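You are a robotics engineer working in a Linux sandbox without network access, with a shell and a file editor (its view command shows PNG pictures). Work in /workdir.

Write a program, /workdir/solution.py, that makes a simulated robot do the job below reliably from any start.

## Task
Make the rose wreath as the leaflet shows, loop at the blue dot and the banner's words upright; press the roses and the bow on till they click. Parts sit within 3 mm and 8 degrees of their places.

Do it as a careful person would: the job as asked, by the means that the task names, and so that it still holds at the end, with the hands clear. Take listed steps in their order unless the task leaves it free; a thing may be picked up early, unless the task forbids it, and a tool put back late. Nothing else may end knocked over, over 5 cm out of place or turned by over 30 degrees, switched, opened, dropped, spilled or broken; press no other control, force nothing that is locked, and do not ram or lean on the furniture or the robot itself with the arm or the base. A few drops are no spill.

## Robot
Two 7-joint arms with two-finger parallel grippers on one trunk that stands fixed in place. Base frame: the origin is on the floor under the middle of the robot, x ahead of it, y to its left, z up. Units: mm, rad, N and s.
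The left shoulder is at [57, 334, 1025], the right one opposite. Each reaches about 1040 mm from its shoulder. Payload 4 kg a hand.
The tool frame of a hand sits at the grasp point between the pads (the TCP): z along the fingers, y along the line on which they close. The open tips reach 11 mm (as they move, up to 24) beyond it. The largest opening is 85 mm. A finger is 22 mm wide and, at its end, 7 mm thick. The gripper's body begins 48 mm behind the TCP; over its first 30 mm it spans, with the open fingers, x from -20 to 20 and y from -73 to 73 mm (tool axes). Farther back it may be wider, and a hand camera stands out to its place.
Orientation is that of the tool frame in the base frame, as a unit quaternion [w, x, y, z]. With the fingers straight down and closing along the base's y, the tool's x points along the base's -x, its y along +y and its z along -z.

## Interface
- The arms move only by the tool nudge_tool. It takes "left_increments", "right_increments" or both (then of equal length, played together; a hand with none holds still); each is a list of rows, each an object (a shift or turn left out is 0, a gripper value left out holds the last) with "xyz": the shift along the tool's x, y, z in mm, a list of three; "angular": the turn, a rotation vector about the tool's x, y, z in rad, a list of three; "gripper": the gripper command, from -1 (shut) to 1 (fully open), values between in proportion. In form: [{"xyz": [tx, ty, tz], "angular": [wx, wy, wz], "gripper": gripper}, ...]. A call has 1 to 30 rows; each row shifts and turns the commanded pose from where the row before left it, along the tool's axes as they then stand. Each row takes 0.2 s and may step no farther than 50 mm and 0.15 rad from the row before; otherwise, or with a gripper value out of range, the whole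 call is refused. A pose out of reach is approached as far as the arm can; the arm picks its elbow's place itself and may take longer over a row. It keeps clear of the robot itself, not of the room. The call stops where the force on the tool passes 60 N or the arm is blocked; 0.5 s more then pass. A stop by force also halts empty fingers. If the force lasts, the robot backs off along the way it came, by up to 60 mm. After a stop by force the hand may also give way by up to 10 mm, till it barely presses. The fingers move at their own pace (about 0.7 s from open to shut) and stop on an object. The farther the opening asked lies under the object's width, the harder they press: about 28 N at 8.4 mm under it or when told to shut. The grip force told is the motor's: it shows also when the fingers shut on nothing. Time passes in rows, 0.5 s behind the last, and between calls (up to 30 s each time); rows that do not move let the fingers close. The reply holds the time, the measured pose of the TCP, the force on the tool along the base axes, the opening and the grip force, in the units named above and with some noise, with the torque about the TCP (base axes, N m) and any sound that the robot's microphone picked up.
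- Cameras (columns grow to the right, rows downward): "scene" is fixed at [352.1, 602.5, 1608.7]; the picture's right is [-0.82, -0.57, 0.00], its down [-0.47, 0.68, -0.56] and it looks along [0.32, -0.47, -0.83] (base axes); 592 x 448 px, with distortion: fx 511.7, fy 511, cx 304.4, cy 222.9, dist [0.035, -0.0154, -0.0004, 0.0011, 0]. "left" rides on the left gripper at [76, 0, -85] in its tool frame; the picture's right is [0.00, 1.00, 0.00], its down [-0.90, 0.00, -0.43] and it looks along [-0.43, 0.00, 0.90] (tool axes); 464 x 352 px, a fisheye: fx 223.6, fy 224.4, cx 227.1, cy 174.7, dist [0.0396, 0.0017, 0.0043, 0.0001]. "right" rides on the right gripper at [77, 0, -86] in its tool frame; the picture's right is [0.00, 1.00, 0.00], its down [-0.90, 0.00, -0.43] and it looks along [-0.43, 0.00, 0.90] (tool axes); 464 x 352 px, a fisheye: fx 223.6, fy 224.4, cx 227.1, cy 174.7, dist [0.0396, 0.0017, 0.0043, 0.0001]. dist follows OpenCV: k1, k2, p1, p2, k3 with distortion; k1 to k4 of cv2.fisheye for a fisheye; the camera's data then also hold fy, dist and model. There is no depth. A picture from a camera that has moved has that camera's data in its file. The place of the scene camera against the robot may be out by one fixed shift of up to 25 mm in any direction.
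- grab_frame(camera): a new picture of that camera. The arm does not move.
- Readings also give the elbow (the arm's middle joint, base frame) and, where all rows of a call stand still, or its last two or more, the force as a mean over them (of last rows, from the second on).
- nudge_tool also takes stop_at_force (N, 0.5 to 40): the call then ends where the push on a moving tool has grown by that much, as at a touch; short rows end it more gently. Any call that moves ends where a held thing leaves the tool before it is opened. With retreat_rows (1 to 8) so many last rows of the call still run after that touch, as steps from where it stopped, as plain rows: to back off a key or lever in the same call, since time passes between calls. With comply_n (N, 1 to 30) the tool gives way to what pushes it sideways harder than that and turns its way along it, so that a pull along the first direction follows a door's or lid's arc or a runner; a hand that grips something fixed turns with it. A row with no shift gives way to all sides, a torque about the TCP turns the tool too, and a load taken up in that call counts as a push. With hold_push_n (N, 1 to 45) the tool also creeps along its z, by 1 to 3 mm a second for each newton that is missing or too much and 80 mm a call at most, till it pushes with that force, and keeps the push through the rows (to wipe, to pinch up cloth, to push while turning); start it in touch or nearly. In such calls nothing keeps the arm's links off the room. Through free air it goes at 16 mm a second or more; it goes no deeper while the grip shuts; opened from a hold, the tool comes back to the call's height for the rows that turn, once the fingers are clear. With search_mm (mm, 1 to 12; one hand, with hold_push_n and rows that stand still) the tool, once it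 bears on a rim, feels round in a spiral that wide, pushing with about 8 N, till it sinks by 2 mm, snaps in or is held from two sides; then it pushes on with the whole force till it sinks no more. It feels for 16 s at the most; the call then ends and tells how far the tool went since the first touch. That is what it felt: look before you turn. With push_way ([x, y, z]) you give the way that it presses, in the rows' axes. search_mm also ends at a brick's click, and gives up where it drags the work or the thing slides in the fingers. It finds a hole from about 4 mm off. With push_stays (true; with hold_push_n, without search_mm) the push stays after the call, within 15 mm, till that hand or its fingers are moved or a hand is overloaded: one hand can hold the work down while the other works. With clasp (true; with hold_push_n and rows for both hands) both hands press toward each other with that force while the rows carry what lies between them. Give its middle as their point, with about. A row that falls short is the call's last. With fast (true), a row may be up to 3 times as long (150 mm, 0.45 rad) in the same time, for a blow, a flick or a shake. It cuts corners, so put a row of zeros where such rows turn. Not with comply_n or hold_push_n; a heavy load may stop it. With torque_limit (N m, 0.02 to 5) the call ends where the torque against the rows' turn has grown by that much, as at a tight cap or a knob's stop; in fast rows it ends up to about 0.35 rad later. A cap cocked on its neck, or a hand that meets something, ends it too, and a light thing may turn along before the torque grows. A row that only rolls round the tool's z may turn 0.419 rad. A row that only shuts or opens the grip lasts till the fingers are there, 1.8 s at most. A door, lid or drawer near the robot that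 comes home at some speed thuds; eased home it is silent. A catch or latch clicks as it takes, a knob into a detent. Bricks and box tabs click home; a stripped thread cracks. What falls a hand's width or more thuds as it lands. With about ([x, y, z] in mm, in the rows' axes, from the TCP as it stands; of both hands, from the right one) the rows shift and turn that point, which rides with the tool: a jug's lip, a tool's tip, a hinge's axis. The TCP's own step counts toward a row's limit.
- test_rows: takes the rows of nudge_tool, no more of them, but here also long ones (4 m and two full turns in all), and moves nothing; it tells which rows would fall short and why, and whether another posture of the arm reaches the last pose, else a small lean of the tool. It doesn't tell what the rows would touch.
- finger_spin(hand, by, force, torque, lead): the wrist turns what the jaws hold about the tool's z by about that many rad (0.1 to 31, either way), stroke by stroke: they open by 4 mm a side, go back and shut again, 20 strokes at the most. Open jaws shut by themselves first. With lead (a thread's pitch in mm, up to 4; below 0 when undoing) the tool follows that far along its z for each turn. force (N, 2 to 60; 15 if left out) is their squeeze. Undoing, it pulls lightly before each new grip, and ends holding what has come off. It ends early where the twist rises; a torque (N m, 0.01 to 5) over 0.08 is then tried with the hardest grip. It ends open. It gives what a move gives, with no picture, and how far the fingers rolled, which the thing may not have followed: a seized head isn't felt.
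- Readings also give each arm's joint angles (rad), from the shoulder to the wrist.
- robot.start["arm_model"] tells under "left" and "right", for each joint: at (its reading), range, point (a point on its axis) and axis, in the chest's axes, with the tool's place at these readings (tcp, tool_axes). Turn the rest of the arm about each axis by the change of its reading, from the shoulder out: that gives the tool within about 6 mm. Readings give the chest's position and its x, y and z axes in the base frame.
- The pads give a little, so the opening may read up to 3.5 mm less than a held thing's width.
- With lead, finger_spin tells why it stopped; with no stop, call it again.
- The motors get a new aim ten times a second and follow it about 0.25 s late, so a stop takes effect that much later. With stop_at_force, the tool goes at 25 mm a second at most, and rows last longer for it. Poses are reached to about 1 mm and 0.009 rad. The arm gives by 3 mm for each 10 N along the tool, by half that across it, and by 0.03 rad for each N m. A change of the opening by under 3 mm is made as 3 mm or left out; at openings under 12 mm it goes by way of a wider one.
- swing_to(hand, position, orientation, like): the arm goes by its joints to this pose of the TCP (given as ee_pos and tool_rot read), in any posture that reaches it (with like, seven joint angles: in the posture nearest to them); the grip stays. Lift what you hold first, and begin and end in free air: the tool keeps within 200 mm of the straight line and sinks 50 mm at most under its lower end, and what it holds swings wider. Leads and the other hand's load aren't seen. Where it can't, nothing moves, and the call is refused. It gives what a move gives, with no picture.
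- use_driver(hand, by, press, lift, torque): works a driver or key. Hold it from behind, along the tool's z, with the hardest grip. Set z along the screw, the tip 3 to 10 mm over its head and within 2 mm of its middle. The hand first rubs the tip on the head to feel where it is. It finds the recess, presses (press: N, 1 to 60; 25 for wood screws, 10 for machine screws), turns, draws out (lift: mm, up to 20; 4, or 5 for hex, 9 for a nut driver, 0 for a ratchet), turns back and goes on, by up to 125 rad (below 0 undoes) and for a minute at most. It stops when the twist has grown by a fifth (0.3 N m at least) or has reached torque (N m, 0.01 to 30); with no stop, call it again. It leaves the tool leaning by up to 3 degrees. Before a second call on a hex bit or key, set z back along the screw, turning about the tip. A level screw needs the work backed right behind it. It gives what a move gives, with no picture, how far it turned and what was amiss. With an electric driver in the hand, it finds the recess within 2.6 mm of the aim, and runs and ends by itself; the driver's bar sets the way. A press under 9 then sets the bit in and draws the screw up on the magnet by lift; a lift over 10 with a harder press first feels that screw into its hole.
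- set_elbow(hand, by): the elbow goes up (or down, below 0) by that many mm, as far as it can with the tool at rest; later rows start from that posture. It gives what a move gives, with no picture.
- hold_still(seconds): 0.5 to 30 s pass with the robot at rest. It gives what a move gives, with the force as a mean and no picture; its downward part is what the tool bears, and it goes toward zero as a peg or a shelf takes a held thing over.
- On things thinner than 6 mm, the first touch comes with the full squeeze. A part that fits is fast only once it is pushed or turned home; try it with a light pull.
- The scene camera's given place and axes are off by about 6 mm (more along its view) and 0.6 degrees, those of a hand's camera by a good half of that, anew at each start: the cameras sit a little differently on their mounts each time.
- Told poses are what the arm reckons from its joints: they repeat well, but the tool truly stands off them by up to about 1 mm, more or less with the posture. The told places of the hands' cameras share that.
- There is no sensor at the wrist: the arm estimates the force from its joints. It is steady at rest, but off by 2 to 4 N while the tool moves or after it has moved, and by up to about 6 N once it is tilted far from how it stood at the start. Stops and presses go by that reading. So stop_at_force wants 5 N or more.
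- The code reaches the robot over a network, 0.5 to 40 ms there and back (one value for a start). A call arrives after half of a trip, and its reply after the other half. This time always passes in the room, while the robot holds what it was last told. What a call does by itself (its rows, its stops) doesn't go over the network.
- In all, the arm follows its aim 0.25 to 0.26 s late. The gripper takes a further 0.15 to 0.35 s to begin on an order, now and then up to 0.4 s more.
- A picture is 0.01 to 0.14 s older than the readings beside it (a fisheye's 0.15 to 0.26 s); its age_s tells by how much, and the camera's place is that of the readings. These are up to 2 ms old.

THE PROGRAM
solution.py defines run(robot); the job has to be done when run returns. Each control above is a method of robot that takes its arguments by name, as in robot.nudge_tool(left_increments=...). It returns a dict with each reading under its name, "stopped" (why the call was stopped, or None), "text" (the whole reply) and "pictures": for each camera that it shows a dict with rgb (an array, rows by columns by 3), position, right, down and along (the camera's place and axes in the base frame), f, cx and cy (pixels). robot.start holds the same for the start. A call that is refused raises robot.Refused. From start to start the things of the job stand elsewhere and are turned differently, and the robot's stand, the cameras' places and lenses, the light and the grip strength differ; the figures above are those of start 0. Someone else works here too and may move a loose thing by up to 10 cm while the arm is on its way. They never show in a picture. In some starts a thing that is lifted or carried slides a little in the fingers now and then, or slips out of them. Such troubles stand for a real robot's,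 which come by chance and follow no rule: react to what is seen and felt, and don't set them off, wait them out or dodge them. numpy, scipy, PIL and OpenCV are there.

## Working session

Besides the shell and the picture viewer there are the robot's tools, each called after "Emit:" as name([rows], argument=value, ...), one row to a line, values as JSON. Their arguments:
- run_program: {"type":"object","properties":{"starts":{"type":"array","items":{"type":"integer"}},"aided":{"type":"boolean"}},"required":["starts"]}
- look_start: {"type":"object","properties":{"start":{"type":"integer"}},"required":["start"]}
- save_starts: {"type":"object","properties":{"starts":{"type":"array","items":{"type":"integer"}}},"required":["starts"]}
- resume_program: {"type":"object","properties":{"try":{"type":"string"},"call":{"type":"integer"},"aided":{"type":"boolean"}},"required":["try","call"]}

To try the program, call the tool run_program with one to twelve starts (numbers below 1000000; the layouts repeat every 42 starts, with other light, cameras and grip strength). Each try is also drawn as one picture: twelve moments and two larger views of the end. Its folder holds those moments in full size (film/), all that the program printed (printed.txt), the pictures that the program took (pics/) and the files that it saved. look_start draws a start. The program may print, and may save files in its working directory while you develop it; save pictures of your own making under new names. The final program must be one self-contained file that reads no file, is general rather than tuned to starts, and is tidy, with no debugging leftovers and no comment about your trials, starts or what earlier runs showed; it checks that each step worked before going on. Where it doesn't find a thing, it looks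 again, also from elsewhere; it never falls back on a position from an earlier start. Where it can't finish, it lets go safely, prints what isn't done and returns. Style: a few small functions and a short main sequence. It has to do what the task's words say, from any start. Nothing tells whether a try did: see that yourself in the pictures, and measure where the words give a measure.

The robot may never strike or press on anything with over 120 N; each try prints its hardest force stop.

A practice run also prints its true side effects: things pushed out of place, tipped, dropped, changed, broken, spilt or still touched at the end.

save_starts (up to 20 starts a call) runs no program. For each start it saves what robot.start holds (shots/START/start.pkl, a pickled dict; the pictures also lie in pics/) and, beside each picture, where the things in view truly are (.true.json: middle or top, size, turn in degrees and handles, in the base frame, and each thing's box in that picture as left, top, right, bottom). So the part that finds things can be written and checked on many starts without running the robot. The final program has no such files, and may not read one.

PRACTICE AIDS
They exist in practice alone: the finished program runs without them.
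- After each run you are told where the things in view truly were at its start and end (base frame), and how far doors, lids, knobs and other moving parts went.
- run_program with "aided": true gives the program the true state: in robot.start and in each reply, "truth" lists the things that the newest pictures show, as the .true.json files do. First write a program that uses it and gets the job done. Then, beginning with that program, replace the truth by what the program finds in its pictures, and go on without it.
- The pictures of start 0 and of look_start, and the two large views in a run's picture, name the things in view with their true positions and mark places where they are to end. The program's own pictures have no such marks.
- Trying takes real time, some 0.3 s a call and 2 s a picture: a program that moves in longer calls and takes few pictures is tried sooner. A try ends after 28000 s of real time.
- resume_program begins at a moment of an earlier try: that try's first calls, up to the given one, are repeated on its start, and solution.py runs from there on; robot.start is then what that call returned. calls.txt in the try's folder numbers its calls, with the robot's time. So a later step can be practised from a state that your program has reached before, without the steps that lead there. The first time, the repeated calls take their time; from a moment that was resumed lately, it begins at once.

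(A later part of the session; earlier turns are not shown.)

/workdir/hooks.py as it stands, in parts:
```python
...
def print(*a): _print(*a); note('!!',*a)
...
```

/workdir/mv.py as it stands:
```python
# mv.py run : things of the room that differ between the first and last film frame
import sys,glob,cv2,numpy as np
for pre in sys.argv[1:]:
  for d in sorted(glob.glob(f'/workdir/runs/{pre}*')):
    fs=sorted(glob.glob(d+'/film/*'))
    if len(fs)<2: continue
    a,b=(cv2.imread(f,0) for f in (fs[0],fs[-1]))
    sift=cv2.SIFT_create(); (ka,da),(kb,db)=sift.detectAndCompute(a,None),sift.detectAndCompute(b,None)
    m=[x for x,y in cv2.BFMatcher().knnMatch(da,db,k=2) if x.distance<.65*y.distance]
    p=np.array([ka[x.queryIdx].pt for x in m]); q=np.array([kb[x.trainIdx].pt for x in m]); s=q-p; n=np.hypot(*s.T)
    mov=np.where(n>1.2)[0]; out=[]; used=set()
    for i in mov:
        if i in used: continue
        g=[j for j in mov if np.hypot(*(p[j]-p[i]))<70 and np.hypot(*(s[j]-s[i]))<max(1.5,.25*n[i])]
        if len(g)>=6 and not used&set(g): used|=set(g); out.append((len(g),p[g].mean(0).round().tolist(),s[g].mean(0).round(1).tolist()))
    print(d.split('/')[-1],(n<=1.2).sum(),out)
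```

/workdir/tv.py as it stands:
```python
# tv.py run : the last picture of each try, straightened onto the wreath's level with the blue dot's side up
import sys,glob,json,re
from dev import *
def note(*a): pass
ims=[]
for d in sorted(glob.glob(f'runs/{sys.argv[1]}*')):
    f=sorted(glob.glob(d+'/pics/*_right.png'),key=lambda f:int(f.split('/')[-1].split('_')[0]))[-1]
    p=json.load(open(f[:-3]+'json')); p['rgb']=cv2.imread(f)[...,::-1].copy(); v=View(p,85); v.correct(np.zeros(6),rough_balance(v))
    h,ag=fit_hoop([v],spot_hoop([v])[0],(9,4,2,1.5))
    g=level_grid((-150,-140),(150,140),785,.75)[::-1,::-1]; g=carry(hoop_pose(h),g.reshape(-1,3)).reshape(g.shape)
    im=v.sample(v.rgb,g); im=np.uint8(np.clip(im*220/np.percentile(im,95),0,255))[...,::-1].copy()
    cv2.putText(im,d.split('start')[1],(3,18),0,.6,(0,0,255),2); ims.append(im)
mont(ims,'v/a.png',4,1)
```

Emit:
run_program(starts=[415,416,417,418,419])

```text
start 415: the program ran to its end; ended at 1379 s after 964 calls; force stops 0; side effects: none; picture: runs/082_start415/film.png
truly, at the start (base frame, mm): wreath hoop middle [603.0, -47.0, 765.0], turned -99.0 degrees; greeting banner middle [683.0, 256.0, 769.0], turned -90.0 degrees; hanging loop middle [589.0, 166.0, 769.0], turned -180.0 degrees; leaf pair middle [472.0, 347.0, 768.0], turned -90.0 degrees; leaf pair middle [473.0, 255.0, 768.0], turned -90.0 degrees; leaf pair middle [473.0, 163.0, 768.0], turned -90.0 degrees; leaf pair middle [530.0, 347.0, 768.0], turned -90.0 degrees; leaf pair middle [531.0, 255.0, 768.0], turned -90.0 degrees; leaf pair middle [531.0, 163.0, 768.0], turned -90.0 degrees; leaf pair middle [588.0, 347.0, 768.0], turned -90.0 degrees; leaf pair middle [589.0, 255.0, 768.0], turned -90.0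 degrees; wreath rose middle [561.0, -345.0, 774.0], turned -117.0 degrees; wreath rose middle [428.0, -274.0, 765.0], turned -96.0 degrees; wreath rose middle [721.0, -386.0, 774.0], turned 82.0 degrees; wreath rose middle [429.0, -447.0, 765.0], turned -68.0 degrees; wreath rose middle [646.0, -425.0, 774.0], turned 33.0 degrees
truly, at the end (base frame, mm): wreath hoop middle [604.0, -47.0, 765.0], turned -99.0 degrees; greeting banner middle [620.0, -49.0, 761.0], turned -99.0 degrees; hanging loop middle [714.0, -65.0, 765.0], turned -97.0 degrees; leaf pair middle [545.0, -119.0, 767.0], turned -109.0 degrees; leaf pair middle [664.0, -117.0, 767.0], turned -28.0 degrees; leaf pair middle [605.0, -140.0, 767.0], turned -68.0 degrees; leaf pair middle [571.0, 39.0, 767.0], turned -49.0 degrees; leaf pair middle [683.0, 0.0, 767.0], turned 51.0 degrees; leaf pair middle [523.0, -2.0, 767.0], turned -10.0 degrees; leaf pair middle [634.0, 41.0, 767.0], turned 91.0 degrees; leaf pair middle [512.0, -66.0, 767.0], turned -149.0 degrees; wreath rose middle [545.0, -120.0, 789.0], turned -100.0 degrees; wreath rose middle [512.0, -65.0, 789.0], turned -169.0 degrees; wreath rose middle [665.0, -118.0, 789.0], turned 107.0 degrees; wreath rose middle [605.0, -140.0, 789.0], turned 70.0 degrees; wreath rose middle [634.0, 41.0, 789.0], turned 74.0 degrees
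Peg 0: the left arm was stopped: stopped in row 16 (left hand): the held thing left the tool; the commanded pose is now the measured one.
Peg 1: the right arm was stopped: stopped in row 7 (right hand): the held thing left the tool; the commanded pose is now the measured one.
The wreath is done.

start 416: the program ran to its end; ended at 1030 s after 714 calls; force stops 0; side effects: none; picture: runs/082_start416/film.png
truly, at the start (base frame, mm): wreath hoop middle [707.0, 73.0, 765.0], turned -87.0 degrees; greeting banner middle [782.0, 353.0, 769.0], turned -90.0 degrees; hanging loop middle [687.0, 265.0, 769.0], turned 180.0 degrees; leaf pair middle [572.0, 447.0, 768.0], turned -90.0 degrees; leaf pair middle [572.0, 355.0, 768.0], turned -90.0 degrees; leaf pair middle [571.0, 263.0, 768.0], turned -90.0 degrees; leaf pair middle [630.0, 446.0, 768.0], turned -90.0 degrees; leaf pair middle [630.0, 354.0, 768.0], turned -90.0 degrees; leaf pair middle [629.0, 262.0, 768.0], turned -90.0 degrees; leaf pair middle [688.0, 446.0, 768.0], turned -90.0 degrees; leaf pair middle [688.0, 354.0, 768.0], turned -90.0 degrees; wreath rose middle [753.0, -259.0, 774.0], turned -5.0 degrees; wreath rose middle [575.0, -118.0, 774.0], turned 139.0 degrees; wreath rose middle [840.0, -242.0, 774.0], turned 41.0 degrees; wreath rose middle [590.0, -363.0, 774.0], turned 21.0 degrees; wreath rose middle [713.0, -334.0, 774.0], turned -75.0 degrees
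truly, at the end (base frame, mm): wreath hoop middle [606.0, 72.0, 765.0], turned -86.0 degrees; greeting banner middle [622.0, 73.0, 761.0], turned -86.0 degrees; hanging loop middle [718.0, 79.0, 765.0], turned -87.0 degrees; leaf pair middle [522.0, 35.0, 767.0], turned -136.0 degrees; leaf pair middle [555.0, 150.0, 767.0], turned -36.0 degrees; leaf pair middle [628.0, -19.0, 767.0], turned -57.0 degrees; leaf pair middle [681.0, 17.0, 767.0], turned -16.0 degrees; leaf pair middle [566.0, -11.0, 767.0], turned -96.0 degrees; leaf pair middle [674.0, 136.0, 767.0], turned -116.0 degrees; leaf pair middle [617.0, 164.0, 767.0], turned -76.0 degrees; leaf pair middle [518.0, 98.0, 767.0], turned -176.0 degrees; wreath rose middle [674.0, 136.0, 789.0], turned -38.0 degrees; wreath rose middle [521.0, 35.0, 789.0], turned 145.0 degrees; wreath rose middle [681.0, 17.0, 789.0], turned 60.0 degrees; wreath rose middle [628.0, -18.0, 789.0], turned 82.0 degrees; wreath rose middle [617.0, 165.0, 789.0], turned -175.0 degrees
Peg 0: the right arm was stopped: stopped in row 4 (right hand): the held thing left the tool; the commanded pose is now the measured one.
The wreath is done.

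start 417: the program ran to its end; ended at 955 s after 707 calls; force stops 0; side effects: none; picture: runs/082_start417/film.png
truly, at the start (base frame, mm): wreath hoop middle [721.0, -35.0, 765.0], turned -90.0 degrees; greeting banner middle [785.0, 255.0, 769.0], turned -90.0 degrees; hanging loop middle [691.0, 166.0, 769.0], turned 180.0 degrees; leaf pair middle [575.0, 347.0, 768.0], turned -90.0 degrees; leaf pair middle [575.0, 255.0, 768.0], turned -90.0 degrees; leaf pair middle [575.0, 163.0, 768.0], turned -90.0 degrees; leaf pair middle [633.0, 347.0, 768.0], turned -90.0 degrees; leaf pair middle [633.0, 255.0, 768.0], turned -90.0 degrees; leaf pair middle [633.0, 163.0, 768.0], turned -90.0 degrees; leaf pair middle [691.0, 347.0, 768.0], turned -90.0 degrees; leaf pair middle [691.0, 255.0, 768.0], turned -90.0 degrees; wreath rose middle [701.0, -376.0, 774.0], turned 94.0 degrees; wreath rose middle [625.0, -269.0, 774.0], turned -119.0 degrees; wreath rose middle [844.0, -394.0, 774.0], turned 20.0 degrees; wreath rose middle [535.0, -496.0, 765.0], turned 103.0 degrees; wreath rose middle [708.0, -463.0, 774.0], turned -2.0 degrees
truly, at the end (base frame, mm): wreath hoop middle [621.0, -33.0, 765.0], turned -90.0 degrees; greeting banner middle [637.0, -33.0, 761.0], turned -90.0 degrees; hanging loop middle [732.0, -34.0, 765.0], turned -90.0 degrees; leaf pair middle [534.0, -64.0, 767.0], turned -140.0 degrees; leaf pair middle [574.0, 47.0, 767.0], turned -40.0 degrees; leaf pair middle [534.0, -1.0, 767.0], turned -180.0 degrees; leaf pair middle [573.0, -114.0, 767.0], turned -100.0 degrees; leaf pair middle [637.0, -125.0, 767.0], turned -60.0 degrees; leaf pair middle [692.0, -93.0, 767.0], turned -20.0 degrees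; leaf pair middle [692.0, 26.0, 767.0], turned 60.0 degrees; leaf pair middle [637.0, 58.0, 767.0], turned 99.0 degrees; wreath rose middle [574.0, -114.0, 789.0], turned 121.0 degrees; wreath rose middle [637.0, 58.0, 789.0], turned -102.0 degrees; wreath rose middle [692.0, -94.0, 789.0], turned 38.0 degrees; wreath rose middle [636.0, -125.0, 789.0], turned 159.0 degrees; wreath rose middle [533.0, -65.0, 789.0], turned 38.0 degrees
The wreath is done.

start 418: the program ran to its end; ended at 1127 s after 795 calls; force stops 0; side effects: none; picture: runs/082_start418/film.png
truly, at the start (base frame, mm): wreath hoop middle [675.0, -32.0, 765.0], turned -91.0 degrees; greeting banner middle [735.0, 255.0, 769.0], turned -90.0 degrees; hanging loop middle [641.0, 166.0, 769.0], turned 180.0 degrees; leaf pair middle [525.0, 347.0, 768.0], turned -90.0 degrees; leaf pair middle [525.0, 255.0, 768.0], turned -90.0 degrees; leaf pair middle [525.0, 163.0, 768.0], turned -90.0 degrees; leaf pair middle [583.0, 347.0, 768.0], turned -90.0 degrees; leaf pair middle [583.0, 255.0, 768.0], turned -90.0 degrees; leaf pair middle [583.0, 163.0, 768.0], turned -90.0 degrees; leaf pair middle [641.0, 347.0, 768.0], turned -90.0 degrees; leaf pair middle [641.0, 255.0, 768.0], turned -90.0 degrees; wreath rose middle [599.0, -367.0, 774.0], turned -155.0 degrees; wreath rose middle [533.0, -188.0, 765.0], turned 132.0 degrees; wreath rose middle [735.0, -368.0, 774.0], turned -92.0 degrees; wreath rose middle [516.0, -384.0, 774.0], turned 70.0 degrees; wreath rose middle [643.0, -511.0, 765.0], turned -175.0 degrees
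truly, at the end (base frame, mm): wreath hoop middle [622.0, -30.0, 765.0], turned -91.0 degrees; greeting banner middle [638.0, -30.0, 761.0], turned -91.0 degrees; hanging loop middle [733.0, -32.0, 765.0], turned -91.0 degrees; leaf pair middle [575.0, -110.0, 767.0], turned -101.0 degrees; leaf pair middle [534.0, 3.0, 767.0], turned 179.0 degrees; leaf pair middle [576.0, 51.0, 767.0], turned -41.0 degrees; leaf pair middle [692.0, -91.0, 767.0], turned -21.0 degrees; leaf pair middle [637.0, -121.0, 767.0], turned -60.0 degrees; leaf pair middle [535.0, -61.0, 767.0], turned -141.0 degrees; leaf pair middle [640.0, 61.0, 767.0], turned -80.0 degrees; leaf pair middle [694.0, 28.0, 767.0], turned -121.0 degrees; wreath rose middle [694.0, 29.0, 789.0], turned 143.0 degrees; wreath rose middle [534.0, -61.0, 789.0], turned 101.0 degrees; wreath rose middle [576.0, 51.0, 789.0], turned -51.0 degrees; wreath rose middle [535.0, 3.0, 789.0], turned 117.0 degrees; wreath rose middle [639.0, 61.0, 789.0], turned 108.0 degrees
The wreath is done.

start 419: the program ran to its end; ended at 913 s after 661 calls; force stops 0; side effects: none; picture: runs/082_start419/film.png
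truly, at the start (base frame, mm): wreath hoop middle [670.0, -138.0, 765.0], turned -94.0 degrees; greeting banner middle [736.0, 161.0, 769.0], turned -87.0 degrees; hanging loop middle [646.0, 67.0, 769.0], turned -177.0 degrees; leaf pair middle [521.0, 242.0, 768.0], turned -87.0 degrees; leaf pair middle [526.0, 150.0, 768.0], turned -87.0 degrees; leaf pair middle [531.0, 59.0, 768.0], turned -87.0 degrees; leaf pair middle [579.0, 245.0, 768.0], turned -87.0 degrees; leaf pair middle [584.0, 153.0, 768.0], turned -87.0 degrees; leaf pair middle [588.0, 61.0, 768.0], turned -87.0 degrees; leaf pair middle [637.0, 248.0, 768.0], turned -87.0 degrees; leaf pair middle [642.0, 156.0, 768.0], turned -87.0 degrees; wreath rose middle [646.0, -461.0, 774.0], turned -6.0 degrees; wreath rose middle [572.0, -313.0, 774.0], turned -4.0 degrees; wreath rose middle [793.0, -459.0, 774.0], turned -81.0 degrees; wreath rose middle [555.0, -601.0, 765.0], turned 5.0 degrees; wreath rose middle [628.0, -541.0, 774.0], turned 30.0 degrees
truly, at the end (base frame, mm): wreath hoop middle [559.0, -134.0, 765.0], turned -93.0 degrees; greeting banner middle [575.0, -134.0, 761.0], turned -93.0 degrees; hanging loop middle [671.0, -140.0, 765.0], turned -93.0 degrees; leaf pair middle [474.0, -97.0, 767.0], turned 178.0 degrees; leaf pair middle [570.0, -226.0, 767.0], turned -63.0 degrees; leaf pair middle [633.0, -78.0, 767.0], turned -122.0 degrees; leaf pair middle [508.0, -211.0, 767.0], turned -103.0 degrees; leaf pair middle [580.0, -43.0, 767.0], turned -83.0 degrees; leaf pair middle [471.0, -161.0, 767.0], turned -143.0 degrees; leaf pair middle [627.0, -197.0, 767.0], turned -21.0 degrees; leaf pair middle [517.0, -50.0, 767.0], turned -43.0 degrees; wreath rose middle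 [634.0, -78.0, 789.0], turned 27.0 degrees; wreath rose middle [470.0, -160.0, 789.0], turned 11.0 degrees; wreath rose middle [627.0, -197.0, 789.0], turned -63.0 degrees; wreath rose middle [571.0, -226.0, 789.0], turned 112.0 degrees; wreath rose middle [581.0, -43.0, 789.0], turned 81.0 degrees
The wreath is done.
```

```bash
cd /workdir && python mv.py 082; python tv.py 082; cp v/a.png v/top082.png; cmp solution.py final_a.py && echo same
```

```text
082_start415 385 []
082_start416 500 []
082_start417 402 []
082_start418 461 []
082_start419 493 []
same
```

View /workdir/v/top081.png

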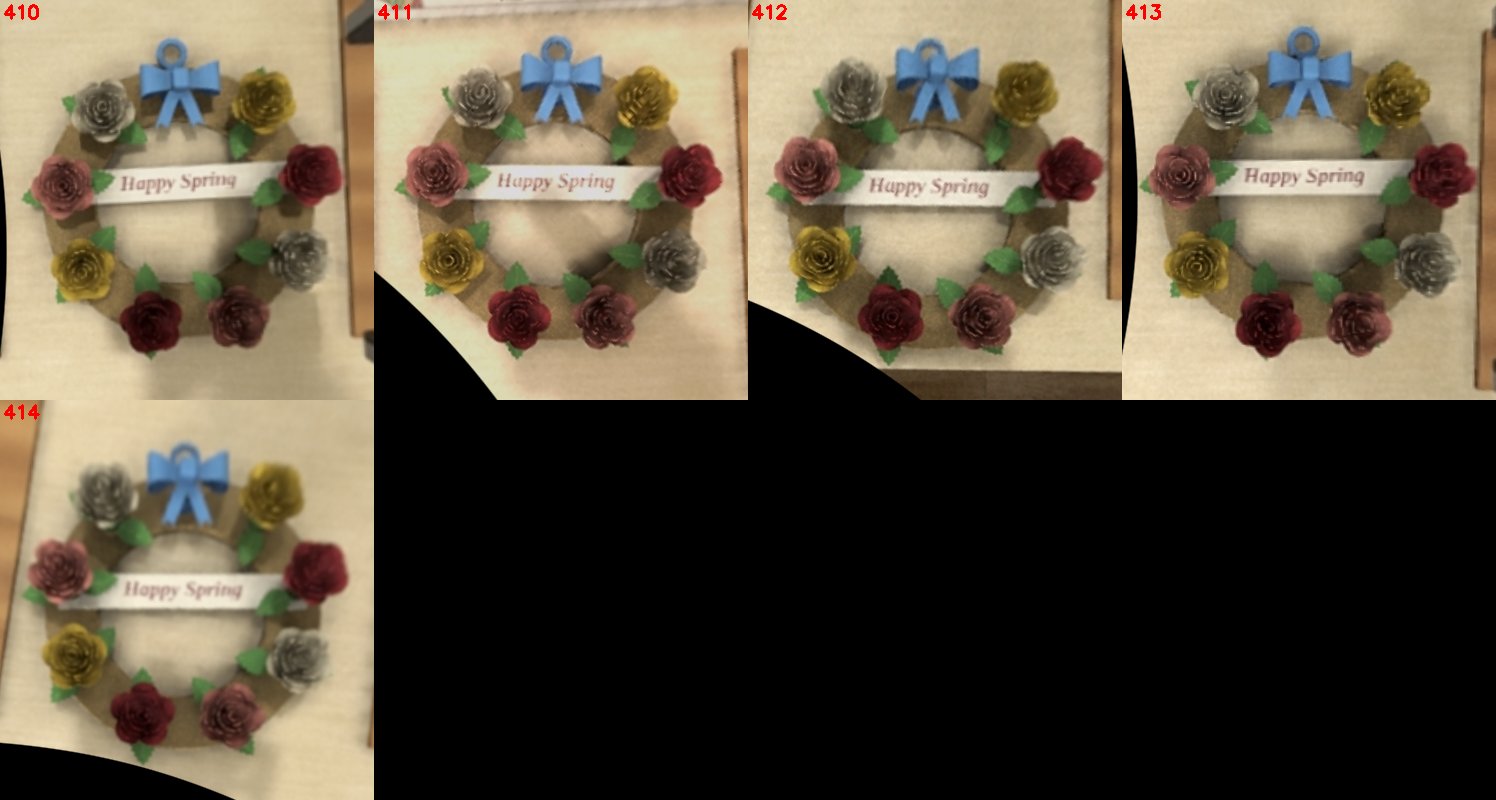

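View /workdir/v/top082.png

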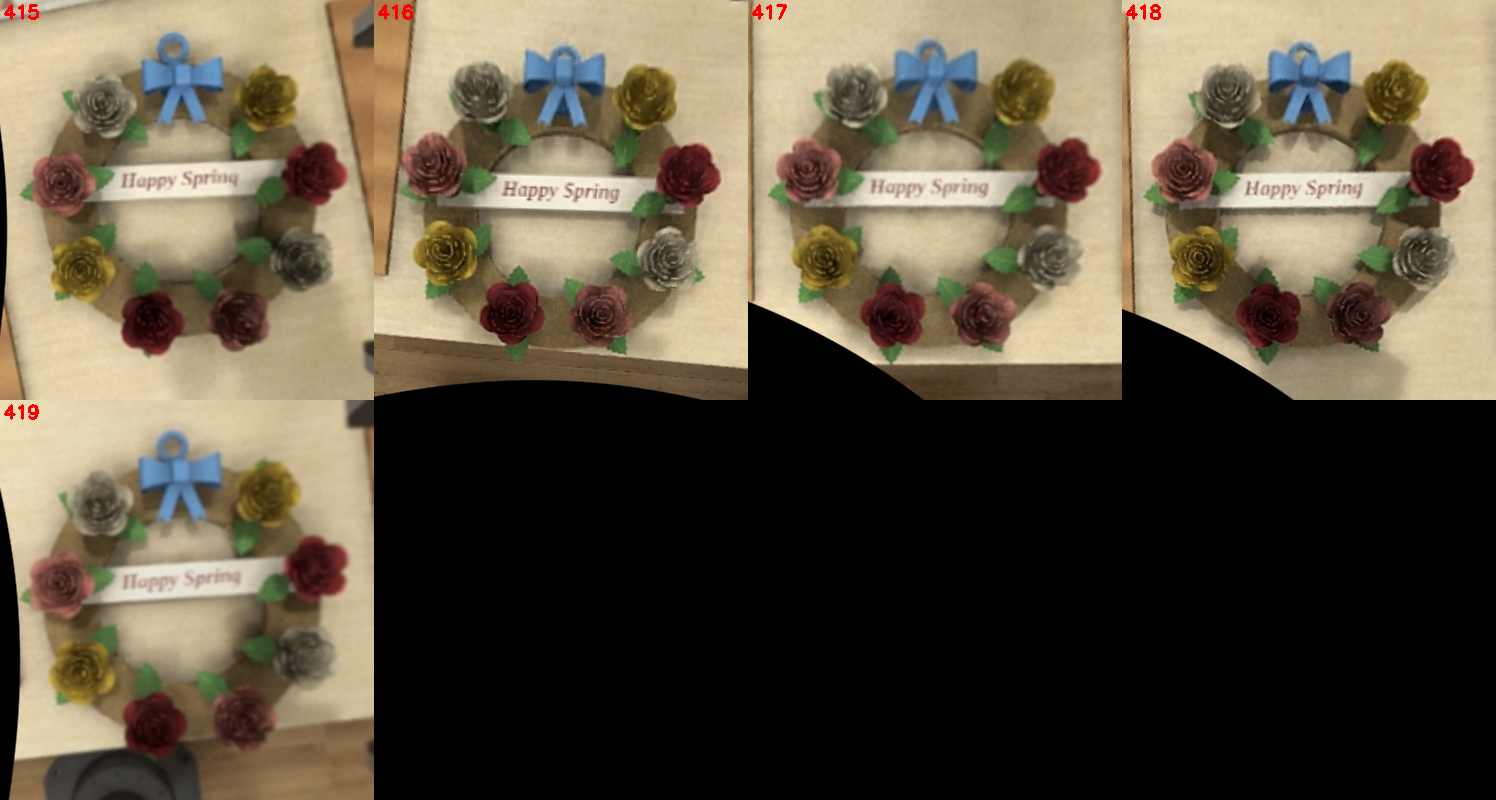

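```bash
cd /workdir && for s in 415 416; do echo == $s; cat runs/082_start$s/printed.txt; grep -n -i -E "left the tool|thud|crack" runs/082_start$s/calls.txt | head; done; head -5 runs/082_start415/calls.txt; grep -n "STEPS" -A32 solution.py | head -70
```

```text
== 415
Peg 0: the left arm was stopped: stopped in row 16 (left hand): the held thing left the tool; the commanded pose is now the measured one.
Peg 1: the right arm was stopped: stopped in row 7 (right hand): the held thing left the tool; the commanded pose is now the measured one.
The wreath is done.
== 416
Peg 0: the right arm was stopped: stopped in row 4 (right hand): the held thing left the tool; the commanded pose is now the measured one.
The wreath is done.
1 2.2 s swing_to
2 3.3 s nudge_tool
3 5.5 s swing_to
4 6.6 s nudge_tool
5 6.6 s grab_frame
349:STEPS = ([(BANNER, 0), (LOOP, 0)] + [(LEAF, peg) for peg in range(1, 9)]
350-         + [(WHITE, 1), (WHITE, 6), (PINK, 2), (PINK, 5), (YELLOW, 3), (YELLOW, 8), (RED, 4), (RED, 7), (BOW, 0)])
351-
352-
353-# ---------------------------------------------------------------- finding parts in pictures
354-
355-class Patch:
356-    """The piece of a picture round a part, to be compared with the part's outline."""
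357-
358-    def __init__(self, view, kind, pose, margin=16):
359-        self.view, self.kind = view, kind
360-        uv = view.pixels(carry(pose, kind.points))
361-        self.low = np.clip(uv.min(0) - margin, 0, np.subtract(view.open.shape[::-1], 24)).astype(int)
362-        high = np.maximum(uv.max(0) + margin, self.low + 16).astype(int)
363-        window = np.s_[self.low[1]:high[1], self.low[0]:high[0]]
364-        self.weight = np.dstack([view.clear(colour)[window] * share for colour, share in zip(kind.colours, (1, 1.7))])
365-        self.seen = np.dstack([view.mask(colour)[window] for colour in kind.colours])
366-        self.pale, self.even = view.mask('pale')[window], view.mask('even')[window]
367-
368-    def drawn(self, pose):
369-        """The part's colours at a pose, and where its smooth outside shows."""
370-        points = carry(pose, self.kind.points)
371-        uv = (self.view.pixels(points) - self.low) * 3 + 1
372-        distance = np.linalg.norm(points - self.view.at, axis=1)
373-        image = np.zeros((*np.multiply(self.pale.shape, 3), 3), np.uint8)
374-        far_first = sorted(self.kind.spans, key=lambda piece: 0 if piece[1] is None else -distance[piece[0]].mean())
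375-        for span, index in far_first:
376-            fill(image, uv[span], (255 * (index in (0, 2)), 255 * (index == 1), 255 * (index == 2)))
377-        small = cv2.resize(image, self.pale.shape[::-1], interpolation=cv2.INTER_AREA)
378-        small = cv2.GaussianBlur(np.float32(small) / 255, (0, 0), .8)
379-        return small[..., :self.seen.shape[2]], small[..., 2]
380-
381-    def difference(self, drawn, outside):
--
972:        to_come = [kind for kind, _ in STEPS[len(self.done) + 1:]]
973-        return [(kind, lead) for arm in self.arms for kind, leads in arm.leads.items()
974-                for lead in [lead for lead in leads if lead[2, 3] > TABLE][:to_come.count(kind)]]
975-
976-    def obstacles(self, near):
977-        """Points on the known things round a place."""
978-        points = [self.centre() + radius * unit(np.arange(0, 360, 5.)) for radius in np.linspace(HOOP_IN, HOOP_OUT, 5)]
979-        points += [self.tip(peg) + lathe((3, 0), (3, -9))[::3] for peg in range(9) if apart(self.tip(peg), near) > 5]
980-        points += [carry(pose, kind.points) for kind, pose in self.known()]
981-        points += [carry(lead, kind.points) for kind, lead in self.waiting() if apart(lead[:3, 3], near) > 35]
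982-        points = np.concatenate(points + self.clutter + self.bumps)
983-        return points[apart(points, near) < 90]
984-
985-
986-def find_hoop(bench):
987-    """Finds the hoop from high up with both cameras."""
988-    for x, y in ((520, 300), (560, 220), (480, 260)):
989-        for arm in bench.arms:
990-            arm.swing(x, y)
991-        bench.overview = [arm.look() for arm in bench.arms]
992-        bench.hoop, score = spot_hoop(bench.overview)
993-        if score > .18:
994-            bench.home = bench.centre()
995-            for arm, view in zip(bench.arms, bench.overview):
996-                arm.gains = rough_balance(view)
997-                bench.skyline.carve(view.correct(arm.error, arm.gains))
998-                arm.park()
999-            return
1000-    raise Trouble('the hoop is not to be seen')
1001-
1002-
1003-def calibrate(bench, arm):
1004-    """Learns the camera's mount and colour cast from pictures of the bare hoop."""
--
1101:    needed = [step for step, _ in STEPS[len(bench.done):]].count(kind)
1102-    del arm.leads.get(kind, [])[needed + 1:]
```

```bash
cd /workdir && cat > /tmp/meas.py <<'E'
import numpy as np
# hoop(x,y,deg), banner, loop, leaves, roses(x,y,z) as told at the end of each try
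T={
410:((523,6,-89),(540,7,-89),(634,8,-89),[(435,37,-179),(477,-75,-98),(595,-52,-19),(538,99,-78),(475,86,-39),(593,67,-118),(436,-27,-139),(541,-84,-58)],[(593,67),(538,98),(475,86),(541,-85),(436,-27)]),
411:((620,-46,-93),(637,-46,-93),(731,-52,-93),[(632,-138,-63),(569,-123,-103),(534,-9,177),(578,37,-43),(531,-72,-142),(688,-109,-22),(695,10,-123),(642,45,-82)],[(569,-124),(531,-73),(688,-110),(631,-138),(641,45)]),
412:((624,-6,-90),(640,-6,-90),(735,-5,-90),[(577,-87,-100),(536,26,-179),(537,-38,-139),(577,74,-39),(695,-66,-19),(640,-97,-60),(640,85,102),(694,54,-120)],[(695,54),(639,85),(577,74),(536,25),(536,-38)]),
413:((533,-9,-90),(550,-9,-90),(645,-9,-90),[(486,71,-39),(605,-69,-20),(446,-41,-139),(446,23,-179),(549,83,-80),(550,-100,-59),(604,51,-120),(488,-90,-99)],[(604,51),(549,82),(605,-69),(550,-101),(446,-42)]),
414:((611,68,-84),(627,70,-83),(722,80,-84),[(637,-22,-53),(520,90,-173),(574,-17,-93),(616,161,107),(675,135,-114),(555,143,-33),(528,26,-135),(689,16,-13)],[(574,-17),(617,161),(556,143),(637,-21),(527,26)]),
415:((604,-47,-99),(620,-49,-99),(714,-65,-97),[(545,-119,-109),(664,-117,-28),(605,-140,-68),(571,39,-49),(683,0,51),(523,-2,-10),(634,41,91),(512,-66,-149)],[(545,-120),(512,-65),(665,-118),(605,-140),(634,41)]),
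416:((606,72,-86),(622,73,-86),(718,79,-87),[(522,35,-136),(555,150,-36),(628,-19,-57),(681,17,-16),(566,-11,-96),(674,136,-116),(617,164,-76),(518,98,-176)],[(674,136),(521,35),(681,17),(628,-18),(617,165)]),
417:((621,-33,-90),(637,-33,-90),(732,-34,-90),[(534,-64,-140),(574,47,-40),(534,-1,-180),(573,-114,-100),(637,-125,-60),(692,-93,-20),(692,26,60),(637,58,99)],[(574,-114),(637,58),(692,-94),(636,-125),(533,-65)]),
418:((622,-30,-91),(638,-30,-91),(733,-32,-91),[(575,-110,-101),(534,3,179),(576,51,-41),(692,-91,-21),(637,-121,-60),(535,-61,-141),(640,61,-80),(694,28,-121)],[(694,29),(534,-61),(576,51),(535,3),(639,61)]),
419:((559,-134,-93),(575,-134,-93),(671,-140,-93),[(474,-97,178),(570,-226,-63),(633,-78,-122),(508,-211,-103),(580,-43,-83),(471,-161,-143),(627,-197,-21),(517,-50,-43)],[(634,-78),(470,-160),(627,-197),(571,-226),(581,-43)])}
u=lambda d:np.array([np.cos(np.radians(d)),np.sin(np.radians(d))])
w=lambda a,m:(a+m/2)%m-m/2
for s,(h,b,l,L,R) in T.items():
    c=np.array(h[:2]);up=h[2]+90;pegs=[c+93*u(up+40*k) for k in range(9)]
    d=[np.linalg.norm(b[:2]-(pegs[2]+pegs[7])/2),np.linalg.norm(l[:2]-(c+111.4*u(up)))];a=[w(b[2]-h[2],360),w(l[2]-h[2],360)];ks=[]
    for p in L:
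        k=int(np.argmin([np.linalg.norm(p[:2]-q) for q in pegs]));ks.append(k);d.append(np.linalg.norm(p[:2]-pegs[k]));a.append(w(p[2]-(up+40*k+20),180))
    d+=[min(np.linalg.norm(np.array(p)-q) for q in pegs) for p in R]
    print(s,'worst mm %.1f'%max(d),'worst deg',np.abs(a).max(),'leaf pegs',sorted(ks))
E
python /tmp/meas.py; grep -n "LEAF *=\|^LEAF\|RING\|PEG_" solution.py | head
```

```text
410 worst mm 1.3 worst deg 1.0 leaf pegs [1, 2, 3, 4, 5, 6, 7, 8]
411 worst mm 1.2 worst deg 1.0 leaf pegs [1, 2, 3, 4, 5, 6, 7, 8]
412 worst mm 1.3 worst deg 2.0 leaf pegs [1, 2, 3, 4, 5, 6, 7, 8]
413 worst mm 1.6 worst deg 1.0 leaf pegs [1, 2, 3, 4, 5, 6, 7, 8]
414 worst mm 1.5 worst deg 1.0 leaf pegs [1, 2, 3, 4, 5, 6, 7, 8]
415 worst mm 1.4 worst deg 2.0 leaf pegs [1, 2, 3, 4, 5, 6, 7, 8]
416 worst mm 1.4 worst deg 1.0 leaf pegs [1, 2, 3, 4, 5, 6, 7, 8]
417 worst mm 1.6 worst deg 1.0 leaf pegs [1, 2, 3, 4, 5, 6, 7, 8]
418 worst mm 1.2 worst deg 1.0 leaf pegs [1, 2, 3, 4, 5, 6, 7, 8]
419 worst mm 1.2 worst deg 2.0 leaf pegs [1, 2, 3, 4, 5, 6, 7, 8]
21:TABLE, BOARD, HOOP_TOP, PEG_TOP = 750., 756., 760., 780.5  # heights
22:HOOP_OUT, HOOP_IN, PEG_CIRCLE, DOT = 114., 70.8, 92., 11.7  # radii
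339:LEAF = Kind('leaf pair', ['green'], leaf_pieces(), period=180, headings=[0, 180], contact=4.5, depth=3.5,
563:    radius = PEG_CIRCLE * np.cos(np.radians(80)) if kind is BANNER else PEG_CIRCLE
591:    return (centre, HOOP_OUT), (centre, HOOP_IN), (centre + (PEG_CIRCLE + .7) * unit(hoop[2]), DOT)
645:    grid = level_grid(tip - 30, tip + 30, PEG_TOP, .25)
647:    foot = (view.at - tip) * (PEG_TOP - ground) / (view.at[2] - ground)
651:        beyond = apart(k, foot) * (view.at[2] - ground) / (view.at[2] - PEG_TOP) - base
949:        return carry(hoop_pose(self.hoop), PEG_CIRCLE * unit(40. * peg) + PEG_TOP * UP)
956:        view.ignore('blue', self.tip(0) + lathe((DOT, HOOP_TOP - PEG_TOP)))
```

View /workdir/runs/082_start415/film.png

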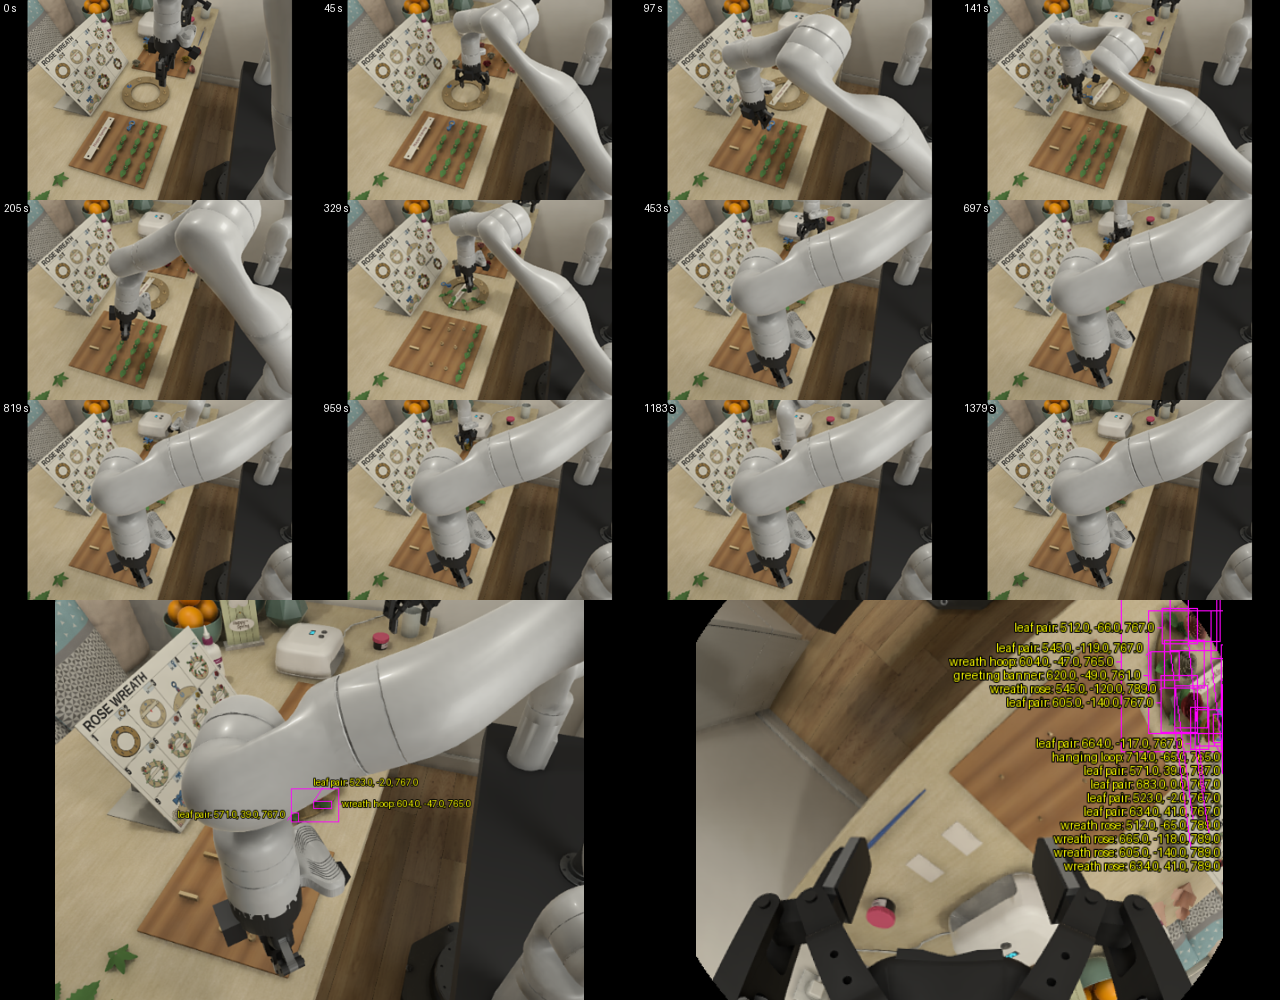

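View /workdir/runs/082_start416/film.png

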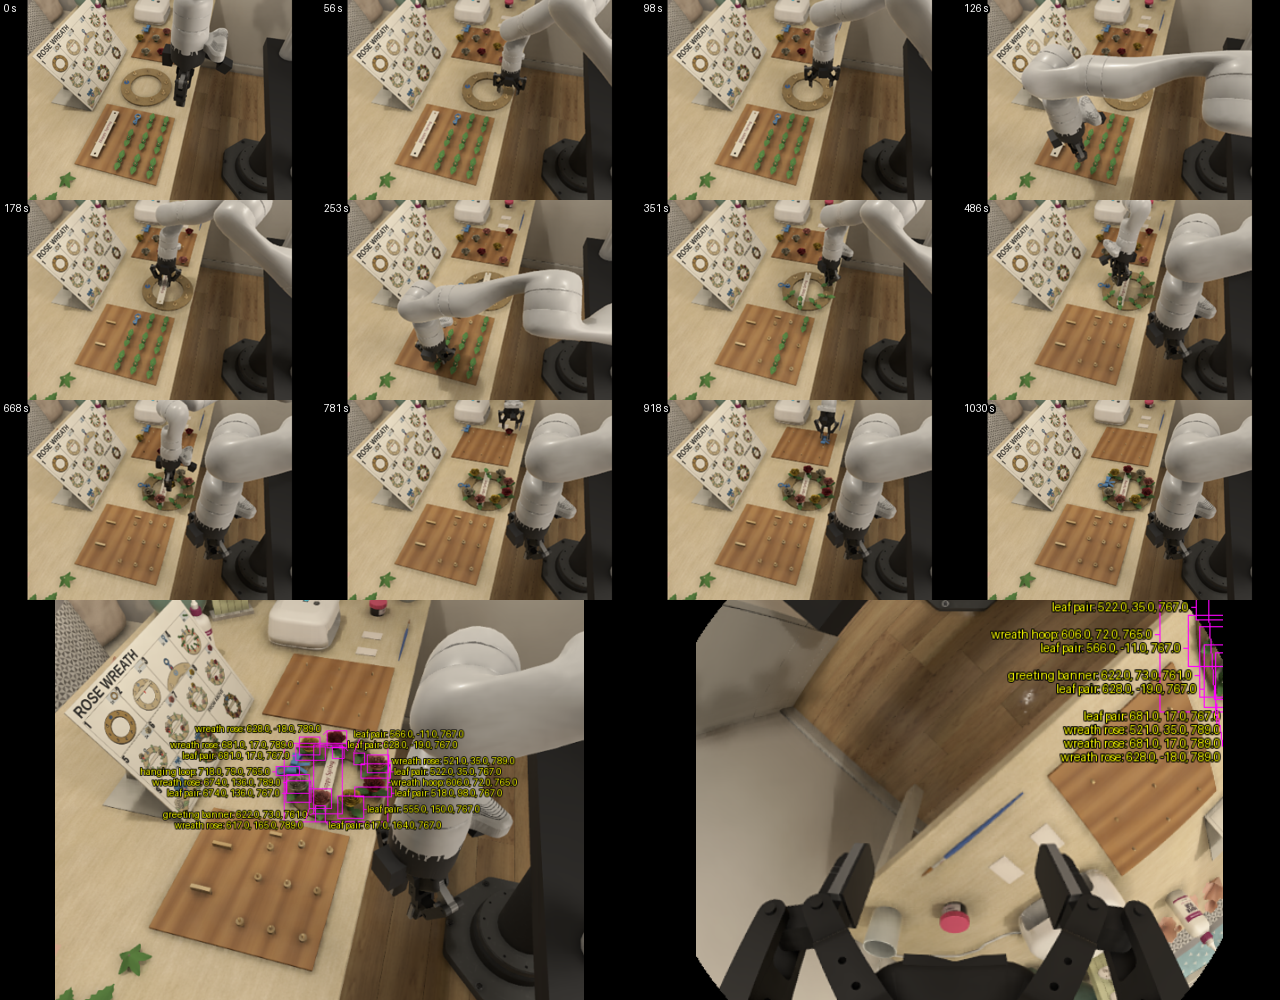

